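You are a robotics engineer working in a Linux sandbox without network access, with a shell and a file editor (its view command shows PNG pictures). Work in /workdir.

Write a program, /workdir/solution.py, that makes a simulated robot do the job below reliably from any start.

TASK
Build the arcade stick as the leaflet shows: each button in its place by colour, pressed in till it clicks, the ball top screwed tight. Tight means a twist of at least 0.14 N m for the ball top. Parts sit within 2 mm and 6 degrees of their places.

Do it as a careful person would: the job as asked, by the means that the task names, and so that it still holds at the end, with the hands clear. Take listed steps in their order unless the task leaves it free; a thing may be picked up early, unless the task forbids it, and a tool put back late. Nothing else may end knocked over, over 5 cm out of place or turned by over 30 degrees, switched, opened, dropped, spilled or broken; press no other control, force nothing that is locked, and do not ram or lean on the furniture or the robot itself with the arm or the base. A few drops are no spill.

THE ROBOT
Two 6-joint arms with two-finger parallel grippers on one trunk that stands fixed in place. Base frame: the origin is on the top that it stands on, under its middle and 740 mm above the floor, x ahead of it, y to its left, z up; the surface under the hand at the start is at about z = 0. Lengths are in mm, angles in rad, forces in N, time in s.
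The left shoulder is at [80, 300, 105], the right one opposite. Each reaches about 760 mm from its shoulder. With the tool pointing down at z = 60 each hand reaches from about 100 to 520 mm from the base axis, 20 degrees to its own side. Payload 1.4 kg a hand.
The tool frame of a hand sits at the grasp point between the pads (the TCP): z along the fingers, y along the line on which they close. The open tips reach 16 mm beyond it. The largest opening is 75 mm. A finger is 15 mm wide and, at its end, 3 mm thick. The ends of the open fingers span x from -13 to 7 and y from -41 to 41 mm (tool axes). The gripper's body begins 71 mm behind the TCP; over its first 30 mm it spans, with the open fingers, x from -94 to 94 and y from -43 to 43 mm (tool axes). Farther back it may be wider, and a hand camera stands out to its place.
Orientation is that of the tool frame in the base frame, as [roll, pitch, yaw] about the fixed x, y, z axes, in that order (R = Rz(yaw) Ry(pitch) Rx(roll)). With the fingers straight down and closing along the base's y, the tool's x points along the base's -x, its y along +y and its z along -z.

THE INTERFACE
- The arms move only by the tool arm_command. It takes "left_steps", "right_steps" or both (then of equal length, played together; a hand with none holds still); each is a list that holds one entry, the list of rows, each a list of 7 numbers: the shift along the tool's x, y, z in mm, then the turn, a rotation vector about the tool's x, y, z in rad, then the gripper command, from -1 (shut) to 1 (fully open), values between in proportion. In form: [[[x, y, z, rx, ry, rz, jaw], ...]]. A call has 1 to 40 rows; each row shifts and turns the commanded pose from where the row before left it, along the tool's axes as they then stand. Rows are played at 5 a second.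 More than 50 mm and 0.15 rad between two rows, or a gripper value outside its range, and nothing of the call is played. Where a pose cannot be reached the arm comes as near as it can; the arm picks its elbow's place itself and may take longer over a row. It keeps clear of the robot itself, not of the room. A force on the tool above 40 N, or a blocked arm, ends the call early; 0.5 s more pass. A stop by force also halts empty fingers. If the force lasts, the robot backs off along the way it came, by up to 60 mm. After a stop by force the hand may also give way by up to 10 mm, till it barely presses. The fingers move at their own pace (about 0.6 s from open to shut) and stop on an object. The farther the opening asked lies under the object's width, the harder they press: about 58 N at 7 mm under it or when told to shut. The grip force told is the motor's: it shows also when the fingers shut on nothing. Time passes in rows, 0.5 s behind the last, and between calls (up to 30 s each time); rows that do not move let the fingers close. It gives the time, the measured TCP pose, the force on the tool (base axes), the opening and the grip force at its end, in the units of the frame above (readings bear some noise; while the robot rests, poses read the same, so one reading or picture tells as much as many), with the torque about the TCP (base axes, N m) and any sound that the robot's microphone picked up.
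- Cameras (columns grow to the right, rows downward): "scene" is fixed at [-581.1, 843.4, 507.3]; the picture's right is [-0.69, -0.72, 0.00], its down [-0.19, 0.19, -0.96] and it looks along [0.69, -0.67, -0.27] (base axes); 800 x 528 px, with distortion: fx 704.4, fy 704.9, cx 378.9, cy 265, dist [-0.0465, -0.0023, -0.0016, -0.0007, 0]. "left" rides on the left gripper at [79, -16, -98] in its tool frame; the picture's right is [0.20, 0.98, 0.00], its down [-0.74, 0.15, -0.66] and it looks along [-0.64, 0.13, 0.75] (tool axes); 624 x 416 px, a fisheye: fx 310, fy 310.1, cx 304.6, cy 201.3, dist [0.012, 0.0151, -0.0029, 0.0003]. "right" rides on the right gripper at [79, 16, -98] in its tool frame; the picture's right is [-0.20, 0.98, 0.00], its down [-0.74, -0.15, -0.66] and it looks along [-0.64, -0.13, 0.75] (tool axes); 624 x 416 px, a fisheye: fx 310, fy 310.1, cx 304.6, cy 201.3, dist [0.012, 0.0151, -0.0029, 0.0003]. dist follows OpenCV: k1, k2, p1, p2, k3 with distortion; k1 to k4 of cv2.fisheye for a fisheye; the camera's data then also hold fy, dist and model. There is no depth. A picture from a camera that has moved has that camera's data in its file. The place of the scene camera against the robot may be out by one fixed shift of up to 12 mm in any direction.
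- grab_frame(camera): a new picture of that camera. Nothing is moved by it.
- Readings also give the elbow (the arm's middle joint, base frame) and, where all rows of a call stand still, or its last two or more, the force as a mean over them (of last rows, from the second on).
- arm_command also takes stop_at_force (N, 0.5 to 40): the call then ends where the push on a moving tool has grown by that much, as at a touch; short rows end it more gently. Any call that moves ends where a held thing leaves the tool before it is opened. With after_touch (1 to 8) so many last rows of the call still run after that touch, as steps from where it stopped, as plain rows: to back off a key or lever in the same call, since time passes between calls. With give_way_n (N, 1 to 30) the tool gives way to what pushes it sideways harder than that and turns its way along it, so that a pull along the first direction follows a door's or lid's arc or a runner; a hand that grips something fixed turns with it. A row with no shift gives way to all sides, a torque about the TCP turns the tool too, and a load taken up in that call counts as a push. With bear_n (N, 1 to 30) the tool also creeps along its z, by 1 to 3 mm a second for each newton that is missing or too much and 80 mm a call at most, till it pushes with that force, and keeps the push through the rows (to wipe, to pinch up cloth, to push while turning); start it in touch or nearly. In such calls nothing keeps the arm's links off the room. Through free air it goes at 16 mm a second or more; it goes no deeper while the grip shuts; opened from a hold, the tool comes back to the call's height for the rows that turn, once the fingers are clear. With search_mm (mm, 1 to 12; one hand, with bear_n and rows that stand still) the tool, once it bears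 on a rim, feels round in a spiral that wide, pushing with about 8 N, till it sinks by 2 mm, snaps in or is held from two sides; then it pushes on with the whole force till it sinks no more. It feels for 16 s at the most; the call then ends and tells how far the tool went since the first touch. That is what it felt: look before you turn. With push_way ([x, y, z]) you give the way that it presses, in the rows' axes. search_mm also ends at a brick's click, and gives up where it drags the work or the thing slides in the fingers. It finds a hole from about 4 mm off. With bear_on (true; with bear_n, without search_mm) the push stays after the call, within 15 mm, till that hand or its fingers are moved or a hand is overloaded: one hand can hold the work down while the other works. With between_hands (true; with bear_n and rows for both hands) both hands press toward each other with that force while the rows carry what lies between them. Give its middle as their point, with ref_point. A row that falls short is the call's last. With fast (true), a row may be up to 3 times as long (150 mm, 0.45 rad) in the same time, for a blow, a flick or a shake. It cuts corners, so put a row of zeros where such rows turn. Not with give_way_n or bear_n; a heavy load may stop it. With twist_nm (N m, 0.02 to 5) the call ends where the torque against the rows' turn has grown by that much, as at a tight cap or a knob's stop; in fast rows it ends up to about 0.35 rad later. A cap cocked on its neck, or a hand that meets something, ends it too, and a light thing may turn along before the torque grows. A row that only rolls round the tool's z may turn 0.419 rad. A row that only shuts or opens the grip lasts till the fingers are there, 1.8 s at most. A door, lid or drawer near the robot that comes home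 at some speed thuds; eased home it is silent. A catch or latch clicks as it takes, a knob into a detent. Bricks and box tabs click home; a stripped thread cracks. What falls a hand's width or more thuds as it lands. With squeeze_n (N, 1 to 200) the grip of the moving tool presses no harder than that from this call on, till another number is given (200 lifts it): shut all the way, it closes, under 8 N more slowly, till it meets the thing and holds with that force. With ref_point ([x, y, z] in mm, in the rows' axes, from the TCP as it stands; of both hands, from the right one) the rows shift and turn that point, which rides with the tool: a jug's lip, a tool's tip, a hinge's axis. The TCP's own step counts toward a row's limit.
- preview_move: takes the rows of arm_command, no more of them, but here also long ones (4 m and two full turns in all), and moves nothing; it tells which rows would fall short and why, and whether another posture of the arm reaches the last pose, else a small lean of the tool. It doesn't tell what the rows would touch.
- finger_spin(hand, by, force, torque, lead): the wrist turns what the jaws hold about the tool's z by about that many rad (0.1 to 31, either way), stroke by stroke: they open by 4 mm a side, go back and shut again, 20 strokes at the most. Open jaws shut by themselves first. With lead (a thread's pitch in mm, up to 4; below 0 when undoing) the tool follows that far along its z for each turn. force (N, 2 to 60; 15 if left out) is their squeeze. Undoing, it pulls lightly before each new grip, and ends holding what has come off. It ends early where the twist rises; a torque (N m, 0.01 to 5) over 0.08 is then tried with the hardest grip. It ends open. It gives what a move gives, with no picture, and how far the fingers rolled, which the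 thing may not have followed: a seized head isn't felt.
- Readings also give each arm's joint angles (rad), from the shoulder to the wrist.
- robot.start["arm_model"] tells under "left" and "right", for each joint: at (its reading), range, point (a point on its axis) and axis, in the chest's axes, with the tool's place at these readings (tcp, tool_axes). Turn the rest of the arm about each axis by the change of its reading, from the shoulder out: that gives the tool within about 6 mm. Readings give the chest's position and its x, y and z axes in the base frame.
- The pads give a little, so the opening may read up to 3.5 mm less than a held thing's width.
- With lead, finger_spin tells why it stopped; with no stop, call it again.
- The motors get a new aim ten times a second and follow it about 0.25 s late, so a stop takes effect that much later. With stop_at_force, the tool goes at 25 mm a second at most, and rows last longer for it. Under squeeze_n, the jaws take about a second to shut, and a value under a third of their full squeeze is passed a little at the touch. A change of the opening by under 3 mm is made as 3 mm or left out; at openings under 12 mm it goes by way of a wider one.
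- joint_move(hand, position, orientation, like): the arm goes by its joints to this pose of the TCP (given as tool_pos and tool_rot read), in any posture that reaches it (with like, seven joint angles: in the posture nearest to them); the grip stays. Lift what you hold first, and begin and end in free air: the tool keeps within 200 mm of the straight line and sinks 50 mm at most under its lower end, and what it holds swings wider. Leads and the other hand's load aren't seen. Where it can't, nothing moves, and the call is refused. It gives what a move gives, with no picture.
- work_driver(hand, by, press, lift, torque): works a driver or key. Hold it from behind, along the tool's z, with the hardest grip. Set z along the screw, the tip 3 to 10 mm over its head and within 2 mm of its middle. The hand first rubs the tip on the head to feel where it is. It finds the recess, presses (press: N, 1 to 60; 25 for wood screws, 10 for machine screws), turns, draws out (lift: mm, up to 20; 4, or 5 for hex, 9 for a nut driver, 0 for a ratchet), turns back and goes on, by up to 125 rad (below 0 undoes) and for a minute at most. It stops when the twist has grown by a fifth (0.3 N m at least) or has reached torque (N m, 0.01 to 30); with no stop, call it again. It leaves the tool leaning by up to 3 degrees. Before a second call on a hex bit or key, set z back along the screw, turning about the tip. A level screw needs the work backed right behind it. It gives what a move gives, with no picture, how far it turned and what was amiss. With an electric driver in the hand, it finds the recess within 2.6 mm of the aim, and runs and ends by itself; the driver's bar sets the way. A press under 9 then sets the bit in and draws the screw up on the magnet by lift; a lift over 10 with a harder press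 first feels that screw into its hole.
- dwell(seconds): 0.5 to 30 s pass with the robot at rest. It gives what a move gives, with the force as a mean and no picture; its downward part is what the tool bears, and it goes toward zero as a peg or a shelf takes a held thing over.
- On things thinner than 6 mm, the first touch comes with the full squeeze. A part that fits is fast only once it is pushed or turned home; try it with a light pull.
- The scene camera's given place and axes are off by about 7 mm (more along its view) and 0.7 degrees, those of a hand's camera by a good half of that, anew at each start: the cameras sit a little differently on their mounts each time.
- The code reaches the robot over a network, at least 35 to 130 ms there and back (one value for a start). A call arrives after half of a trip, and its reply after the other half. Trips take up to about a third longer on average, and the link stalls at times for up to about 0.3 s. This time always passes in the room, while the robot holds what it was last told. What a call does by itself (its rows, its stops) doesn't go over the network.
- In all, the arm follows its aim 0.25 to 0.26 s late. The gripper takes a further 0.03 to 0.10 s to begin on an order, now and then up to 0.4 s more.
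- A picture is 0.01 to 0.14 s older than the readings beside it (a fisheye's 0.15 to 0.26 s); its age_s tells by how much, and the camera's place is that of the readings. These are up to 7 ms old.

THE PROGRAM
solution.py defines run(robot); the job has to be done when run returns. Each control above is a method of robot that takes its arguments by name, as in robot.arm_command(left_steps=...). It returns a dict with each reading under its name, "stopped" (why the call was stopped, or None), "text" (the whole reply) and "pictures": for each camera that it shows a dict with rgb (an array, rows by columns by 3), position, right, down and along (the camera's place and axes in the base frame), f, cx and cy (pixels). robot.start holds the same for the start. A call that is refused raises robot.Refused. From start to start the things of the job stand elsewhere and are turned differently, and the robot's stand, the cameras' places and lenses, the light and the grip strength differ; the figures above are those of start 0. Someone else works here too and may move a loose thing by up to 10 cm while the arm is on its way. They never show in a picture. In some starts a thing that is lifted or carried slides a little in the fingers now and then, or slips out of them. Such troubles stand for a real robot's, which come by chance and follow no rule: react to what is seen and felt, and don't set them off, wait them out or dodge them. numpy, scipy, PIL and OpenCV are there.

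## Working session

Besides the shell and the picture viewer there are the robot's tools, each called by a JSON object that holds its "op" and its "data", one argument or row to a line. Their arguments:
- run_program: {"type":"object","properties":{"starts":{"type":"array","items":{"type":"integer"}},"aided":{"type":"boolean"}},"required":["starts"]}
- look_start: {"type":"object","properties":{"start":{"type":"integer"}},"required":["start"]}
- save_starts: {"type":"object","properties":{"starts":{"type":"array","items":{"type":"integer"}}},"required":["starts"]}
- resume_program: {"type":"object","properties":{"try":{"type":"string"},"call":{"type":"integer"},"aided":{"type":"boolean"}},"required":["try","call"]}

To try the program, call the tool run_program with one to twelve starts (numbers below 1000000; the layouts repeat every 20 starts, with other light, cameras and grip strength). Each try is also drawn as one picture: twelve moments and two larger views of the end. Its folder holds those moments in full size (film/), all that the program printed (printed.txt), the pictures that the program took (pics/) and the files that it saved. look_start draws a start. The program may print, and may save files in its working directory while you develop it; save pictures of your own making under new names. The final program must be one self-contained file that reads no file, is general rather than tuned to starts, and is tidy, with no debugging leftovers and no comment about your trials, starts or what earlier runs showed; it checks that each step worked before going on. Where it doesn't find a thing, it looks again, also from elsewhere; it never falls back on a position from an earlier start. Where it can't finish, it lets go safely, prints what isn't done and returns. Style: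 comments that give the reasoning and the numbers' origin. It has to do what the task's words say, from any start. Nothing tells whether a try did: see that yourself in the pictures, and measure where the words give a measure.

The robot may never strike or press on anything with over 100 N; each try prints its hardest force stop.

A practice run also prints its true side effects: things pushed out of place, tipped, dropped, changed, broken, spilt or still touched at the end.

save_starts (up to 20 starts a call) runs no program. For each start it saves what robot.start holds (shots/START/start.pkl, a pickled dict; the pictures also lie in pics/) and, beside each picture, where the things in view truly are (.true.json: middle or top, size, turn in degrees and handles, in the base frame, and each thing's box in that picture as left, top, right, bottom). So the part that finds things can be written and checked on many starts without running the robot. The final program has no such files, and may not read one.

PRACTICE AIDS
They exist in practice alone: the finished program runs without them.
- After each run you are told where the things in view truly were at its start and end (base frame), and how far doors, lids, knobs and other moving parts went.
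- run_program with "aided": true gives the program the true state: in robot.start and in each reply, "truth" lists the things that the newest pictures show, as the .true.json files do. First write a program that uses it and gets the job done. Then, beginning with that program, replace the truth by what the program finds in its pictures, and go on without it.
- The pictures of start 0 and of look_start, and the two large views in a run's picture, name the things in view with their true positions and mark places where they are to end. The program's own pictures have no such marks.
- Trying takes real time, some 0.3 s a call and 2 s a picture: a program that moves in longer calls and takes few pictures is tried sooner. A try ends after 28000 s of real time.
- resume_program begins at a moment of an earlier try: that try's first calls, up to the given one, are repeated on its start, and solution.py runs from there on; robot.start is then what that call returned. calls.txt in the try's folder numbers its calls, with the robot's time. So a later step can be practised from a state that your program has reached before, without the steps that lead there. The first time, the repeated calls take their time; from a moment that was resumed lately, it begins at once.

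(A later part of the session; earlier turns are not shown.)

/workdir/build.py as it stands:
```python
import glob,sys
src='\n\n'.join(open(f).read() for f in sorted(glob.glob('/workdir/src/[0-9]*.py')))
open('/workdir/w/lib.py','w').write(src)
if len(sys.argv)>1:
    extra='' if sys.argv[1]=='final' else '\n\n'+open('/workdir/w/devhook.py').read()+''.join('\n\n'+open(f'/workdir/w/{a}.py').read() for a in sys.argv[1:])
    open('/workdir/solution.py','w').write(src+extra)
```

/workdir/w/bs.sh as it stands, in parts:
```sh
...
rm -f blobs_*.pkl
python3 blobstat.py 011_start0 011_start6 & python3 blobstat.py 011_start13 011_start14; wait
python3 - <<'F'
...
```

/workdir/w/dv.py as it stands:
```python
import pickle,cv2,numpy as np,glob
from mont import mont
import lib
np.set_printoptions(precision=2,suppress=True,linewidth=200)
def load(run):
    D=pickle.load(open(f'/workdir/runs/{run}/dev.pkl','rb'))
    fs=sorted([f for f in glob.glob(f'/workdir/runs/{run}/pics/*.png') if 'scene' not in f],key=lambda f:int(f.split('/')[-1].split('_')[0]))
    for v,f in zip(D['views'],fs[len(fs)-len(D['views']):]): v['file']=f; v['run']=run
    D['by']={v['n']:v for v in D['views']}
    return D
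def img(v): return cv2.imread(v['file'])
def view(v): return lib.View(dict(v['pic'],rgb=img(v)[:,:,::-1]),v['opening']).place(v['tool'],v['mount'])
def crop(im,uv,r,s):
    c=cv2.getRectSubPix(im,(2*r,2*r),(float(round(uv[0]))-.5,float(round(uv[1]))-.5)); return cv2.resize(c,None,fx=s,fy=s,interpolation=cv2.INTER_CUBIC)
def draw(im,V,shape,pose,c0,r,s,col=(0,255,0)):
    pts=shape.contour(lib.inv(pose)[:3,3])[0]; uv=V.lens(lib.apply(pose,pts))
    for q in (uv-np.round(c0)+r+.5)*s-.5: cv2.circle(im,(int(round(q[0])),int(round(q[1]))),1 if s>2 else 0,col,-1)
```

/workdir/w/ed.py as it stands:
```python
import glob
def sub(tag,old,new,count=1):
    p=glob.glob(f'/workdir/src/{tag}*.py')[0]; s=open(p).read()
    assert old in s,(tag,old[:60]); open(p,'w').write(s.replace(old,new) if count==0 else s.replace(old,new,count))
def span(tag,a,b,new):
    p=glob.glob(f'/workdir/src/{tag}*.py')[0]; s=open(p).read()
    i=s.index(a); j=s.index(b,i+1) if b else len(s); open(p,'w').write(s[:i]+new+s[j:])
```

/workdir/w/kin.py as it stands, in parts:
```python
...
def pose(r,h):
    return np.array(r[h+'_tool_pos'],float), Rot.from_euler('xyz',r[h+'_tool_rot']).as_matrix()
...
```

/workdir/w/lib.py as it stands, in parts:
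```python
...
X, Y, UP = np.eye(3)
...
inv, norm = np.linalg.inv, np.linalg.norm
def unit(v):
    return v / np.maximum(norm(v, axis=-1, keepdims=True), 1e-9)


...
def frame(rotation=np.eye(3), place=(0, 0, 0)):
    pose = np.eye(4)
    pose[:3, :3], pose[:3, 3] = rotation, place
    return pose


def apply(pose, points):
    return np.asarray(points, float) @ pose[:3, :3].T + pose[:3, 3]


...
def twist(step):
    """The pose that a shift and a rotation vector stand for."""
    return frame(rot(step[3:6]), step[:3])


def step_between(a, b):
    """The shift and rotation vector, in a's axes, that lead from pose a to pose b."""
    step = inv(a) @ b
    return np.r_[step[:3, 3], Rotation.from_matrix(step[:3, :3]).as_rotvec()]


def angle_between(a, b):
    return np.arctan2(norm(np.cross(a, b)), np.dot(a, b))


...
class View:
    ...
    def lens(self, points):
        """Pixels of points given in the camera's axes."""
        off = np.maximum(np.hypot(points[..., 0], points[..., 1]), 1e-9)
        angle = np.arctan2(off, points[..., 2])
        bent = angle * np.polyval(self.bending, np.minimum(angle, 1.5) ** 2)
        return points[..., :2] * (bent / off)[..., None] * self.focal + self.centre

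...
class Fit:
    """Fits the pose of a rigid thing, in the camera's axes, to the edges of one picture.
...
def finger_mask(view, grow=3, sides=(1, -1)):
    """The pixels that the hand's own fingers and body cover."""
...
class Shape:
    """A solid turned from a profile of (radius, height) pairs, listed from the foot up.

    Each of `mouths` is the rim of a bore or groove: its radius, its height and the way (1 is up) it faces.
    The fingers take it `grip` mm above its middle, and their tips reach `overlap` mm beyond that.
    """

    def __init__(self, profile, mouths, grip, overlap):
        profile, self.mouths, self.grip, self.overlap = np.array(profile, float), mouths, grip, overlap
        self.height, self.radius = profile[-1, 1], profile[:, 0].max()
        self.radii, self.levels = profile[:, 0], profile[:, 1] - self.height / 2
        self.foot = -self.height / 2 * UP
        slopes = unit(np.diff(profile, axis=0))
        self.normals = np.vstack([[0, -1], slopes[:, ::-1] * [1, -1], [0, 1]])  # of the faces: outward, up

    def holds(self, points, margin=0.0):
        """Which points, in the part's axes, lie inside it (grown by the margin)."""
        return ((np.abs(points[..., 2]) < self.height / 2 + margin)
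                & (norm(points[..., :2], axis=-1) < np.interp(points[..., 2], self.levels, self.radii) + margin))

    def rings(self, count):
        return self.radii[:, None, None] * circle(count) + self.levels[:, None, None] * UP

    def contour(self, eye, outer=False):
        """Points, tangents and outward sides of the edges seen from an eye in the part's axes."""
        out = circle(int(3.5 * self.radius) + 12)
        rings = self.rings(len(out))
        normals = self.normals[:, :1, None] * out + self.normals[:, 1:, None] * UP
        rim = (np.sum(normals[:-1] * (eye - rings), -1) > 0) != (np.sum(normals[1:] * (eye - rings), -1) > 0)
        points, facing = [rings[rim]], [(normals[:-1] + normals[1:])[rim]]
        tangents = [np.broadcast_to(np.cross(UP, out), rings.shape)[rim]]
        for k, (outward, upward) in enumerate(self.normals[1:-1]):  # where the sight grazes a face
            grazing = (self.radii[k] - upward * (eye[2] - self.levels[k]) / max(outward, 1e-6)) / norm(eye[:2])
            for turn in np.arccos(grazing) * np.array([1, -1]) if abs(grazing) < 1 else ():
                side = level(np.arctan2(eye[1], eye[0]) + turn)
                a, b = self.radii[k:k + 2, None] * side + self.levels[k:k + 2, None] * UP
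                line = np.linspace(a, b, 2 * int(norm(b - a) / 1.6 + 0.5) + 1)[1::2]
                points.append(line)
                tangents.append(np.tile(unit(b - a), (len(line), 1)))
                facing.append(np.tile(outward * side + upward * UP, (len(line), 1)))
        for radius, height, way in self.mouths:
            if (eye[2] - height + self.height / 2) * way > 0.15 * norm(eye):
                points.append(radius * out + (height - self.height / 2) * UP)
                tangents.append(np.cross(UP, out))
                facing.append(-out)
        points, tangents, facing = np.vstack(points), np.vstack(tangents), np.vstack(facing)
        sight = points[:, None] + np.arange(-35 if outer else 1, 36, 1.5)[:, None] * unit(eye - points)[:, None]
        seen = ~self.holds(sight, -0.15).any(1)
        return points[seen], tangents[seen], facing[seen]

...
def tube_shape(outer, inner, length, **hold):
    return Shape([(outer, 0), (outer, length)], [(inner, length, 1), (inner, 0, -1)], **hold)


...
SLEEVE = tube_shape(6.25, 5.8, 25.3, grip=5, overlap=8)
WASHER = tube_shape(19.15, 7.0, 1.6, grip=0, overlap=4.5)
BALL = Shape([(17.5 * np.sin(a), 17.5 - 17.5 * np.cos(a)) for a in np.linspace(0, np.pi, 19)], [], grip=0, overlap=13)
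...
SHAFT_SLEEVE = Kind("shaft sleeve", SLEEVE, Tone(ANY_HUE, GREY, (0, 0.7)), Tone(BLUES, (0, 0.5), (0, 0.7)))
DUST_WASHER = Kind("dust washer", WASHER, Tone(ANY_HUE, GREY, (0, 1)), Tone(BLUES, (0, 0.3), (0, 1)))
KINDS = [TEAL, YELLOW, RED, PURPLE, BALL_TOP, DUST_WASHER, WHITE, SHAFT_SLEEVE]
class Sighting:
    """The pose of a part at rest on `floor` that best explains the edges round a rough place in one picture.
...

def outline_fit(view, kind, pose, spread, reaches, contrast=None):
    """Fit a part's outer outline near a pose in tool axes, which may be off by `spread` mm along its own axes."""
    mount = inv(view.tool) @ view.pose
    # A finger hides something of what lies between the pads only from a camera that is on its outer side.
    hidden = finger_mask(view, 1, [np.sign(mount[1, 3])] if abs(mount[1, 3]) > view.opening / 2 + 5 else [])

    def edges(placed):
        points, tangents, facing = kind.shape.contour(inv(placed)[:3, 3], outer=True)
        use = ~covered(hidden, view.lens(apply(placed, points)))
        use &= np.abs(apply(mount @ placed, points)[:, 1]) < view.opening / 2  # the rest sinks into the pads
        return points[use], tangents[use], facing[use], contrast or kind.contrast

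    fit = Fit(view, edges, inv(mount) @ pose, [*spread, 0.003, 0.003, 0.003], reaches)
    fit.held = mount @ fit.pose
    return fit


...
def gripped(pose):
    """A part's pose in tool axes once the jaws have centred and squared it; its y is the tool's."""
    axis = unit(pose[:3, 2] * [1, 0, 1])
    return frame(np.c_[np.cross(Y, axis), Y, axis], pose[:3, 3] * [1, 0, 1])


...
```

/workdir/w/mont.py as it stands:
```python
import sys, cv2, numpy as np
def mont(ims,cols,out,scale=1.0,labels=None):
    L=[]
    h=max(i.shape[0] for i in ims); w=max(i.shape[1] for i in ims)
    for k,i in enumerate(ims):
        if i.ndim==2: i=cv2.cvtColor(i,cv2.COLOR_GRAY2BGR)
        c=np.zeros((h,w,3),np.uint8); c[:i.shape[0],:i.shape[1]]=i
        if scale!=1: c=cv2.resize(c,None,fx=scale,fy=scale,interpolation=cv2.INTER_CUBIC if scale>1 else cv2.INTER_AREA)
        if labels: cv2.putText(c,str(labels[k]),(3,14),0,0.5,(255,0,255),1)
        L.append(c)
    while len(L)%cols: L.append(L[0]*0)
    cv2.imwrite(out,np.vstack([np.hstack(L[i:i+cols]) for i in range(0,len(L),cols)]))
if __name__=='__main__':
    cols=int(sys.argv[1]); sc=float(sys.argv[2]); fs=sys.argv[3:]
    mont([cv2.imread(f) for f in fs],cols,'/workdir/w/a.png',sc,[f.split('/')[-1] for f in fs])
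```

```bash
cd /workdir/w; python3 - <<'E'
from ed import *
sub('50','''    The fingers take it `grip` mm above its middle, and their tips reach `overlap` mm beyond that.
    """

    def __init__(self, profile, mouths, grip, overlap):
        profile, self.mouths, self.grip, self.overlap = np.array(profile, float), mouths, grip, overlap
''','''    The fingers take it `grip` mm above its middle, and their tips reach `overlap` mm beyond that.
    `window` is the radius of a bore so short that one can see through it.
    """

    def __init__(self, profile, mouths, grip, overlap, window=None):
        profile = np.array(profile, float)
        self.mouths, self.grip, self.overlap, self.window = mouths, grip, overlap, window
''')
span('50','        return ((np.abs(points[..., 2])','    def rings','''        radii, levels = norm(points[..., :2], axis=-1), points[..., 2]
        solid = (np.abs(levels) < self.height / 2 + margin) & (radii < np.interp(levels, self.levels, self.radii) + margin)
        return solid & (radii > self.window - margin) if self.window else solid

''')
sub('50',"            if (eye[2] - height + self.height / 2) * way > 0.15 * norm(eye):","            if self.window or (eye[2] - height + self.height / 2) * way > 0.15 * norm(eye):")
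sub('50',"tube_shape(19.15, 7.0, 1.6, grip=0, overlap=4.5)","tube_shape(19.0, 7.0, 1.6, grip=0, overlap=6, window=7.0)")
sub('50',"def outline_fit(view, kind, pose, spread, reaches, contrast=None):","def outline_fit(view, kind, pose, spread, reaches, contrast=None, starts=(np.eye(4),)):")
span('50',"    fit = Fit(view, edges, inv(mount)",None,'''    # The washer is held at two points of its rim, and swings about the line between them.
    guess, swing = inv(mount) @ pose, 0.2 if kind.shape is WASHER else 0.003
    fits = [Fit(view, edges, guess, [*spread, 0.003, swing, 0.003], reaches, guess @ start) for start in starts]
    fit = max(fits, key=lambda fit: fit.found * (1.25 if fit is fits[0] else 1))
    fit.held = mount @ fit.pose
    return fit
''')
E
python3 ../build.py; cat > wv.py <<'E'
from dv import *
from lib import *
ims=[]
for run in ('012_start6','012_start13','012_start8','011_start6'):
    D=load(run); L=[r for r in D['rec'] if r['kind']=='dust washer']; k=[r['what'] for r in L].index('locate'); m=L[k-1]; v=D['by'][m['n']]; V=view(v)
    g=Sighting(V,DUST_WASHER,m['pose'][:3,3],11,8,finger_mask(V)); pre=gripped(inv(V.tool)@frame(place=g.pose[:3,3]))
    v=[x for x in D['views'] if x['n']>m['n']][0]; V=view(v); f=outline_fit(V,DUST_WASHER,pre,(3,.1,.25),(6,4,3,2,2),differing); taken=f.held
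    print(run,'moved',step_between(pre,taken)[[0,1,2,4]],round(f.share,2))
    c=V.lens(f.pose[:3,3]); im=cv2.convertScaleAbs(crop(img(v),c,60,3),alpha=1.5); draw(im,V,WASHER,f.pose,c,60,3); ims.append(im)
    for r in L[k:]:
        if r['what']!='locate': break
        v=D['by'][r['n']]; V=view(v); tc=inv(r['case'])@v['tool']
        f=outline_fit(V,DUST_WASHER,taken,(.15,.5,3),(5,4,3,2,2),None,[twist(np.array([0,0,z,0,a,0])) for z in (0,4,8) for a in (0,.3,-.3)])
        P=tc@f.held; al=unit(np.r_[-tc[:2,0],0]); e=P[:3,3]-r['true']
        print('  ',np.array([e@al,e@np.cross(UP,al),e[2]]),round(np.degrees(angle_between(P[:3,2],UP))),r['tilt'],round(f.share,2),step_between(taken,f.held)[:3])
        im=cv2.convertScaleAbs(crop(img(v),c,60,3),alpha=1.5); draw(im,V,WASHER,f.pose,c,60,3)
    ims.append(im)
mont(ims,4,'a.png')
E
python3 wv.py
```

```text
012_start6 moved [0.9  0.09 0.11 0.01] 0.95
   [ 1.04  0.47 -0.86] 0 0 0.96 [ 0.    0.12 -0.1 ]
   [ 0.23  0.31 -0.85] 0 0 0.85 [ 0.01  0.13 -0.1 ]
   [ 0.56 -0.76 -1.72] 11 10 0.32 [-0.01 -0.24 -0.17]
012_start13 moved [0.81 0.06 0.07 0.  ] 0.94
   [ 0.9   0.67 -0.51] 0 0 0.92 [-0.01  0.21 -0.16]
   [ 1.08 -0.06 -1.24] 0 0 0.93 [-0.    0.17 -0.21]
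   [ 0.63 -1.11 -1.72] 20 17 0.28 [-0.01 -0.66 -0.35]
012_start8 moved [ 3.    0.06  0.1  -0.03] 0.47
   [ 3.71  0.99 -3.02] 2 4 0.76 [-0.01  0.52  0.13]
   [ 3.76  0.54 -2.53] 3 4 0.77 [-0.01  0.34  0.22]
   [ 2.73  0.06 -2.51] 22 17 0.37 [-0.06  0.32  0.96]
011_start6 moved [ 3.44  0.01  0.   -0.  ] 0.93
   [ 0.73  0.48 -0.74] 0 0 0.94 [ 0.01  0.01 -0.02]
   [ 0.66 -0.64 -0.32] 0 1 0.88 [ 0.01 -0.01 -0.04]
   [ 0.8   0.12 -0.78] 0 0 0.91 [ 0.02 -0.01 -0.05]
   [ 0.6   0.49 -0.76] 0 0 0.62 [ 0.01  0.05 -0.11]
```

View /workdir/w/a.png

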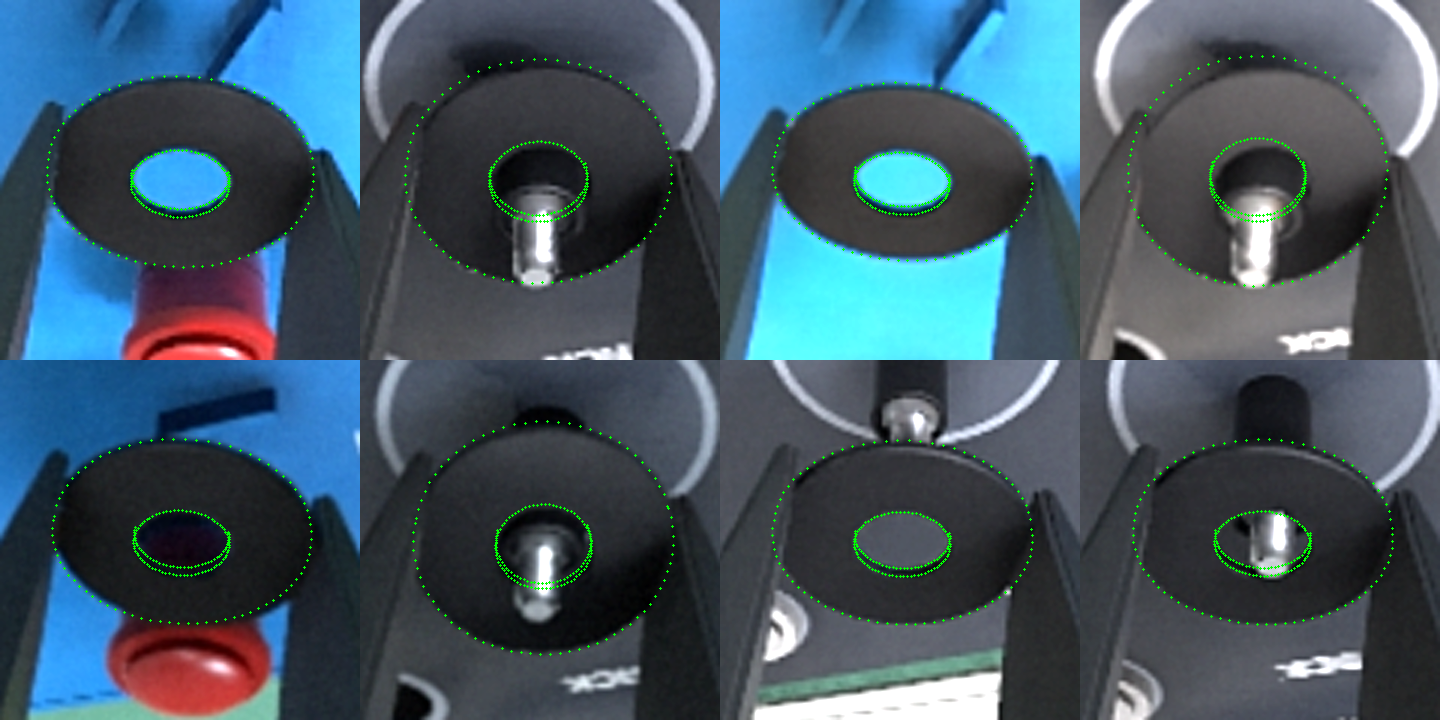

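```bash
cd /workdir/w; cat > wv2.py <<'E'
from dv import *
from lib import *
for run in ('012_start6','012_start13','012_start8','011_start6'):
    D=load(run); L=[r for r in D['rec'] if r['kind']=='dust washer']; k=[r['what'] for r in L].index('locate'); m=L[k-1]
    print(run,[c[3]['left_tool_pos'] for c in D['calls'] if m['n']-1<=c[0]<=m['n']+1],(inv(m['tool'])@m['pose'])[:3,3])
    v0=[x for x in D['views'] if x['n']>m['n']][0]
    true=np.mean([apply(inv(inv(r['case'])@D['by'][r['n']]['tool']),r['true']) for r in L[k:k+2]],0); print('  true',true)
    for v in [v0]+[D['by'][r['n']] for r in L[k:k+2]]:
        V=view(v); o=[]
        for sy in (1,.1):
            f=outline_fit(V,DUST_WASHER,gripped(L[k]['taken']),(3,sy,3),(5,4,3,2,2),differing if v is v0 else None); o+=[f.held[:3,3]-true,round(f.share,2)]
        print('  ',*o)
E
python3 wv2.py
```

```text
012_start6 [[243.1, 305.9, 25.2], [242.9, 306.1, 24.7]] [-2.23 -0.6  13.15]
  true [-2.05 -0.18 11.25]
   [-0.47  0.44  0.88] 0.93 [0.09 0.23 0.05] 0.92
   [-0.65  0.43  1.25] 0.96 [-0.06  0.24  0.38] 0.93
   [-0.72  0.46  1.36] 0.86 [-0.08  0.24  0.39] 0.85
012_start13 [[242.7, 250.1, 28.2], [242.6, 250.7, 27.7]] [-0.85  0.69 12.05]
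  true [-0.75 -0.06 11.11]
   [-0.71  0.29  0.72] 0.94 [-0.04  0.09 -0.17] 0.93
   [-0.57  0.29  0.73] 0.91 [-0.05  0.14  0.01] 0.9
   [-0.84  0.29  1.14] 0.93 [-0.31  0.13  0.42] 0.92
012_start8 [[240.5, 302.2, 22.2], [240.9, 302.4, 21.0]] [-2.21 -0.47 11.92]
  true [-1.86 -0.28  8.47]
   [-3.76  0.88  4.44] 0.49 [-2.06  0.31  2.16] 0.47
   [-2.86  0.86  3.14] 0.74 [-1.63  0.29  1.4 ] 0.65
   [-2.72  0.65  2.85] 0.77 [-1.71  0.3   1.43] 0.63
011_start6 [[241.5, 305.4, 25.3], [241.3, 304.7, 24.7]] [-3.06 -0.9  12.1 ]
  true [-6.22  0.08 12.69]
   [-0.55 -0.01  0.67] 0.94 [-0.34 -0.07  0.36] 0.94
   [-0.55 -0.01  0.67] 0.94 [-0.34 -0.07  0.36] 0.94
   [-0.79 -0.03  0.97] 0.88 [-0.61 -0.08  0.72] 0.88
```

```bash
cd /workdir && ls && wc -l src/*.py && cat build.py && cat src/10_geometry.py src/20_view.py
```

```text
build.py
pics
runs
shots
solution.py
src
start0
w
   63 src/10_geometry.py
  127 src/20_view.py
  213 src/30_arm.py
  184 src/40_case.py
  221 src/50_shapes.py
  189 src/60_bench.py
  269 src/70_hand.py
  285 src/80_job.py
 1551 total
import glob,sys
src='\n\n'.join(open(f).read() for f in sorted(glob.glob('/workdir/src/[0-9]*.py')))
open('/workdir/w/lib.py','w').write(src)
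if len(sys.argv)>1:
    extra='' if sys.argv[1]=='final' else '\n\n'+open('/workdir/w/devhook.py').read()+''.join('\n\n'+open(f'/workdir/w/{a}.py').read() for a in sys.argv[1:])
    open('/workdir/solution.py','w').write(src+extra)
from collections import namedtuple

import cv2
import numpy as np
from scipy.spatial.transform import Rotation

# --------------------------------------------------------------------------------------------------
# Geometry. Poses are 4 x 4 matrices, lengths are mm and angles rad.
# --------------------------------------------------------------------------------------------------
X, Y, UP = np.eye(3)
DOWNWARD = np.diag([-1.0, 1.0, -1.0])  # the tool's axes with the fingers straight down
inv, norm = np.linalg.inv, np.linalg.norm


def unit(v):
    return v / np.maximum(norm(v, axis=-1, keepdims=True), 1e-9)


def rot(vector):
    return cv2.Rodrigues(np.asarray(vector, float))[0]


def frame(rotation=np.eye(3), place=(0, 0, 0)):
    pose = np.eye(4)
    pose[:3, :3], pose[:3, 3] = rotation, place
    return pose


def apply(pose, points):
    return np.asarray(points, float) @ pose[:3, :3].T + pose[:3, 3]


def shifted(pose, shift):
    return frame(pose[:3, :3], pose[:3, 3] + shift)


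def twist(step):
    """The pose that a shift and a rotation vector stand for."""
    return frame(rot(step[3:6]), step[:3])


def step_between(a, b):
    """The shift and rotation vector, in a's axes, that lead from pose a to pose b."""
    step = inv(a) @ b
    return np.r_[step[:3, 3], Rotation.from_matrix(step[:3, :3]).as_rotvec()]


def angle_between(a, b):
    return np.arctan2(norm(np.cross(a, b)), np.dot(a, b))


def tilt_to(axis):
    """The least rotation that takes UP to the axis."""
    return rot(unit(np.cross(UP, axis) + 1e-8 * X) * angle_between(UP, axis))


def level(heading):
    heading = np.asarray(heading, float)
    return np.stack([np.cos(heading), np.sin(heading), 0 * heading], -1)


def circle(count):
    return level(np.arange(count) * 2 * np.pi / count)
# --------------------------------------------------------------------------------------------------
# Pictures, and the fit of known edges to them
# --------------------------------------------------------------------------------------------------
GAMMA = 2.2


class View:
    """A hand camera's fisheye picture. `pose` is the camera's pose in the base frame."""

    def __init__(self, picture, opening):
        self.light = cv2.GaussianBlur((np.asarray(picture["rgb"], np.float32) / 255) ** GAMMA, (0, 0), 0.7)
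        self.rgb = 255 * self.light ** (1 / GAMMA)
        self.focal = np.array([picture["f"], picture.get("fy", picture["f"])], float)
        self.centre = np.array([picture["cx"], picture["cy"]], float)
        self.bending = np.r_[np.asarray(picture["dist"], float)[3::-1], 1.0]
        self.size = np.array(self.rgb.shape[1::-1])
        self.opening = opening
        hue, saturation, value = cv2.split(cv2.cvtColor(self.rgb, cv2.COLOR_RGB2HSV))
        # Saturation is damped in the dark, where it is mostly grain. Brightness is told against that of
        # the picture's coloured parts, the table and the mat, so that the exposure drops out.
        saturation *= value / np.maximum(value, 80)
        self.tones = hue, saturation, value / np.median(np.r_[self.rgb[..., 1][saturation > 0.25], 100])
        self.pose = self.tool = np.eye(4)

    def place(self, tool, mount):
        self.tool, self.pose = tool, tool @ mount
        return self

    def lens(self, points):
        """Pixels of points given in the camera's axes."""
        off = np.maximum(np.hypot(points[..., 0], points[..., 1]), 1e-9)
        angle = np.arctan2(off, points[..., 2])
        bent = angle * np.polyval(self.bending, np.minimum(angle, 1.5) ** 2)
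        return points[..., :2] * (bent / off)[..., None] * self.focal + self.centre

    def project(self, points):
        return self.lens(apply(inv(self.pose), points))

    def rays(self, pixels):
        flat = (np.asarray(pixels, float) - self.centre) / self.focal
        angle = bent = norm(flat, axis=-1, keepdims=True)
        for _ in range(5):
            angle = bent / np.polyval(self.bending, angle ** 2)
        return np.concatenate([unit(flat) * np.sin(angle), np.cos(angle)], -1) @ self.pose[:3, :3].T

    def on_level(self, pixels, height):
        """Where the pixels' rays meet a level plane; very far away for rays that do not fall."""
        rays = self.rays(pixels)
        return self.pose[:3, 3] + rays * (height - self.pose[2, 3]) / np.minimum(rays[..., 2:], -1e-3)

    def inside(self, pixels, border=3):
        return np.all((pixels >= border) & (pixels < self.size - 1 - border), -1)


def sample(image, pixels):
    pixels = np.asarray(pixels, np.float32)
    return cv2.remap(image, pixels[..., 0], pixels[..., 1], cv2.INTER_CUBIC, borderMode=cv2.BORDER_REPLICATE)


def brighter(before, after):
    return after.max(-1) - before.max(-1)


def whiter(before, after):
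    return after.min(-1) - before.min(-1)


def differing(before, after):
    return norm(after - before, axis=-1)


def find_edges(view, pixels, normals, reach, contrast):
    """How far along each normal the best edge lies (px), and its contrast; nearer edges are preferred."""
    offsets, rows = np.arange(-reach - 2.5, reach + 2.51, 0.5), np.arange(len(pixels))
    light = np.maximum(sample(view.light, pixels[:, None] + offsets[None, :, None] * normals[:, None]), 0)
    colours, steps, offsets = 255 * light ** (1 / GAMMA), light[:, 4:] - light[:, :-4], offsets[2:-2]
    strength = contrast(colours[:, :-4], colours[:, 4:])
    rough = 3 + np.argmax((strength * (1 - 0.5 * (offsets / reach) ** 2))[:, 3:-3], 1)
    # The lens blurs light, not grey levels, in which bright things look half a pixel too large.
    rise = np.sum(steps * steps[rows, rough][:, None], -1)
    best = rough - 2 + np.argmax(rise[rows[:, None], rough[:, None] + np.arange(-2, 3)], 1)
    low, peak, high = (rise[rows, best + k] for k in (-1, 0, 1))
    vertex = np.clip(0.5 * (low - high) / np.minimum(low - 2 * peak + high, -1e-12), -1, 1)
    return offsets[best] + 0.5 * vertex, strength[rows, rough]


class Fit:
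    """Fits the pose of a rigid thing, in the camera's axes, to the edges of one picture.

    edges(pose) gives, in the thing's own axes, the points of its visible edges, their tangents and
    the side that they face, and the contrast function that is high across them. `spread` tells how far
    (mm and rad, along the guess's axes) the pose may lie from the guess; `reaches` are the search
    lengths (px) of the rounds.
    """
    LEAST_CONTRAST = 10  # grey levels over two pixels, about three times the cameras' grain
    EDGE_ERROR = 0.8     # px; more than one edge's scatter, since neighbouring edges err together

    def __init__(self, view, edges, guess, spread, reaches, start=None):
        self.pose = guess if start is None else start
        self.found, self.share = 0, 0.0
        prior = np.diag(np.asarray(spread, float) ** -2)
        self.knowledge = np.zeros((6, 6))
        for reach in reaches:
            points, tangents, facing, contrast = edges(self.pose)
            if len(points) < 8:
                self.found, self.share = 0, 0.0
                return
            pixels = view.lens(apply(self.pose, points))
            normals = unit(view.lens(apply(self.pose, points + 0.05 * tangents)) - pixels)[:, ::-1] * [-1, 1]
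            outward = view.lens(apply(self.pose, points + 0.05 * facing)) - pixels
            normals *= np.sign(np.sum(normals * outward, 1))[:, None]
            offsets, strength = find_edges(view, pixels, normals, reach, contrast)
            seen = pixels + offsets[:, None] * normals
            usable = (strength > self.LEAST_CONTRAST) & view.inside(pixels)

            def misses(pose):
                return np.sum((view.lens(apply(pose, points)) - seen) * normals, 1)

            for _ in range(3):
                miss = misses(self.pose)
                slope = np.stack([misses(self.pose @ twist(d)) - miss for d in 1e-4 * np.eye(6)], 1) / 1e-4
                weight = usable / (1 + (miss / (0.3 * reach)) ** 2) ** 2 / self.EDGE_ERROR ** 2
                self.knowledge = slope.T @ (slope * weight[:, None])
                pull = slope.T @ (weight * miss) + prior @ step_between(guess, self.pose)
                self.pose = self.pose @ twist(-np.linalg.solve(self.knowledge + prior, pull))
            self.found = int(np.sum(usable & (np.abs(misses(self.pose)) < 1)))
            self.share = self.found / max(np.sum(view.inside(pixels)), 1)
```

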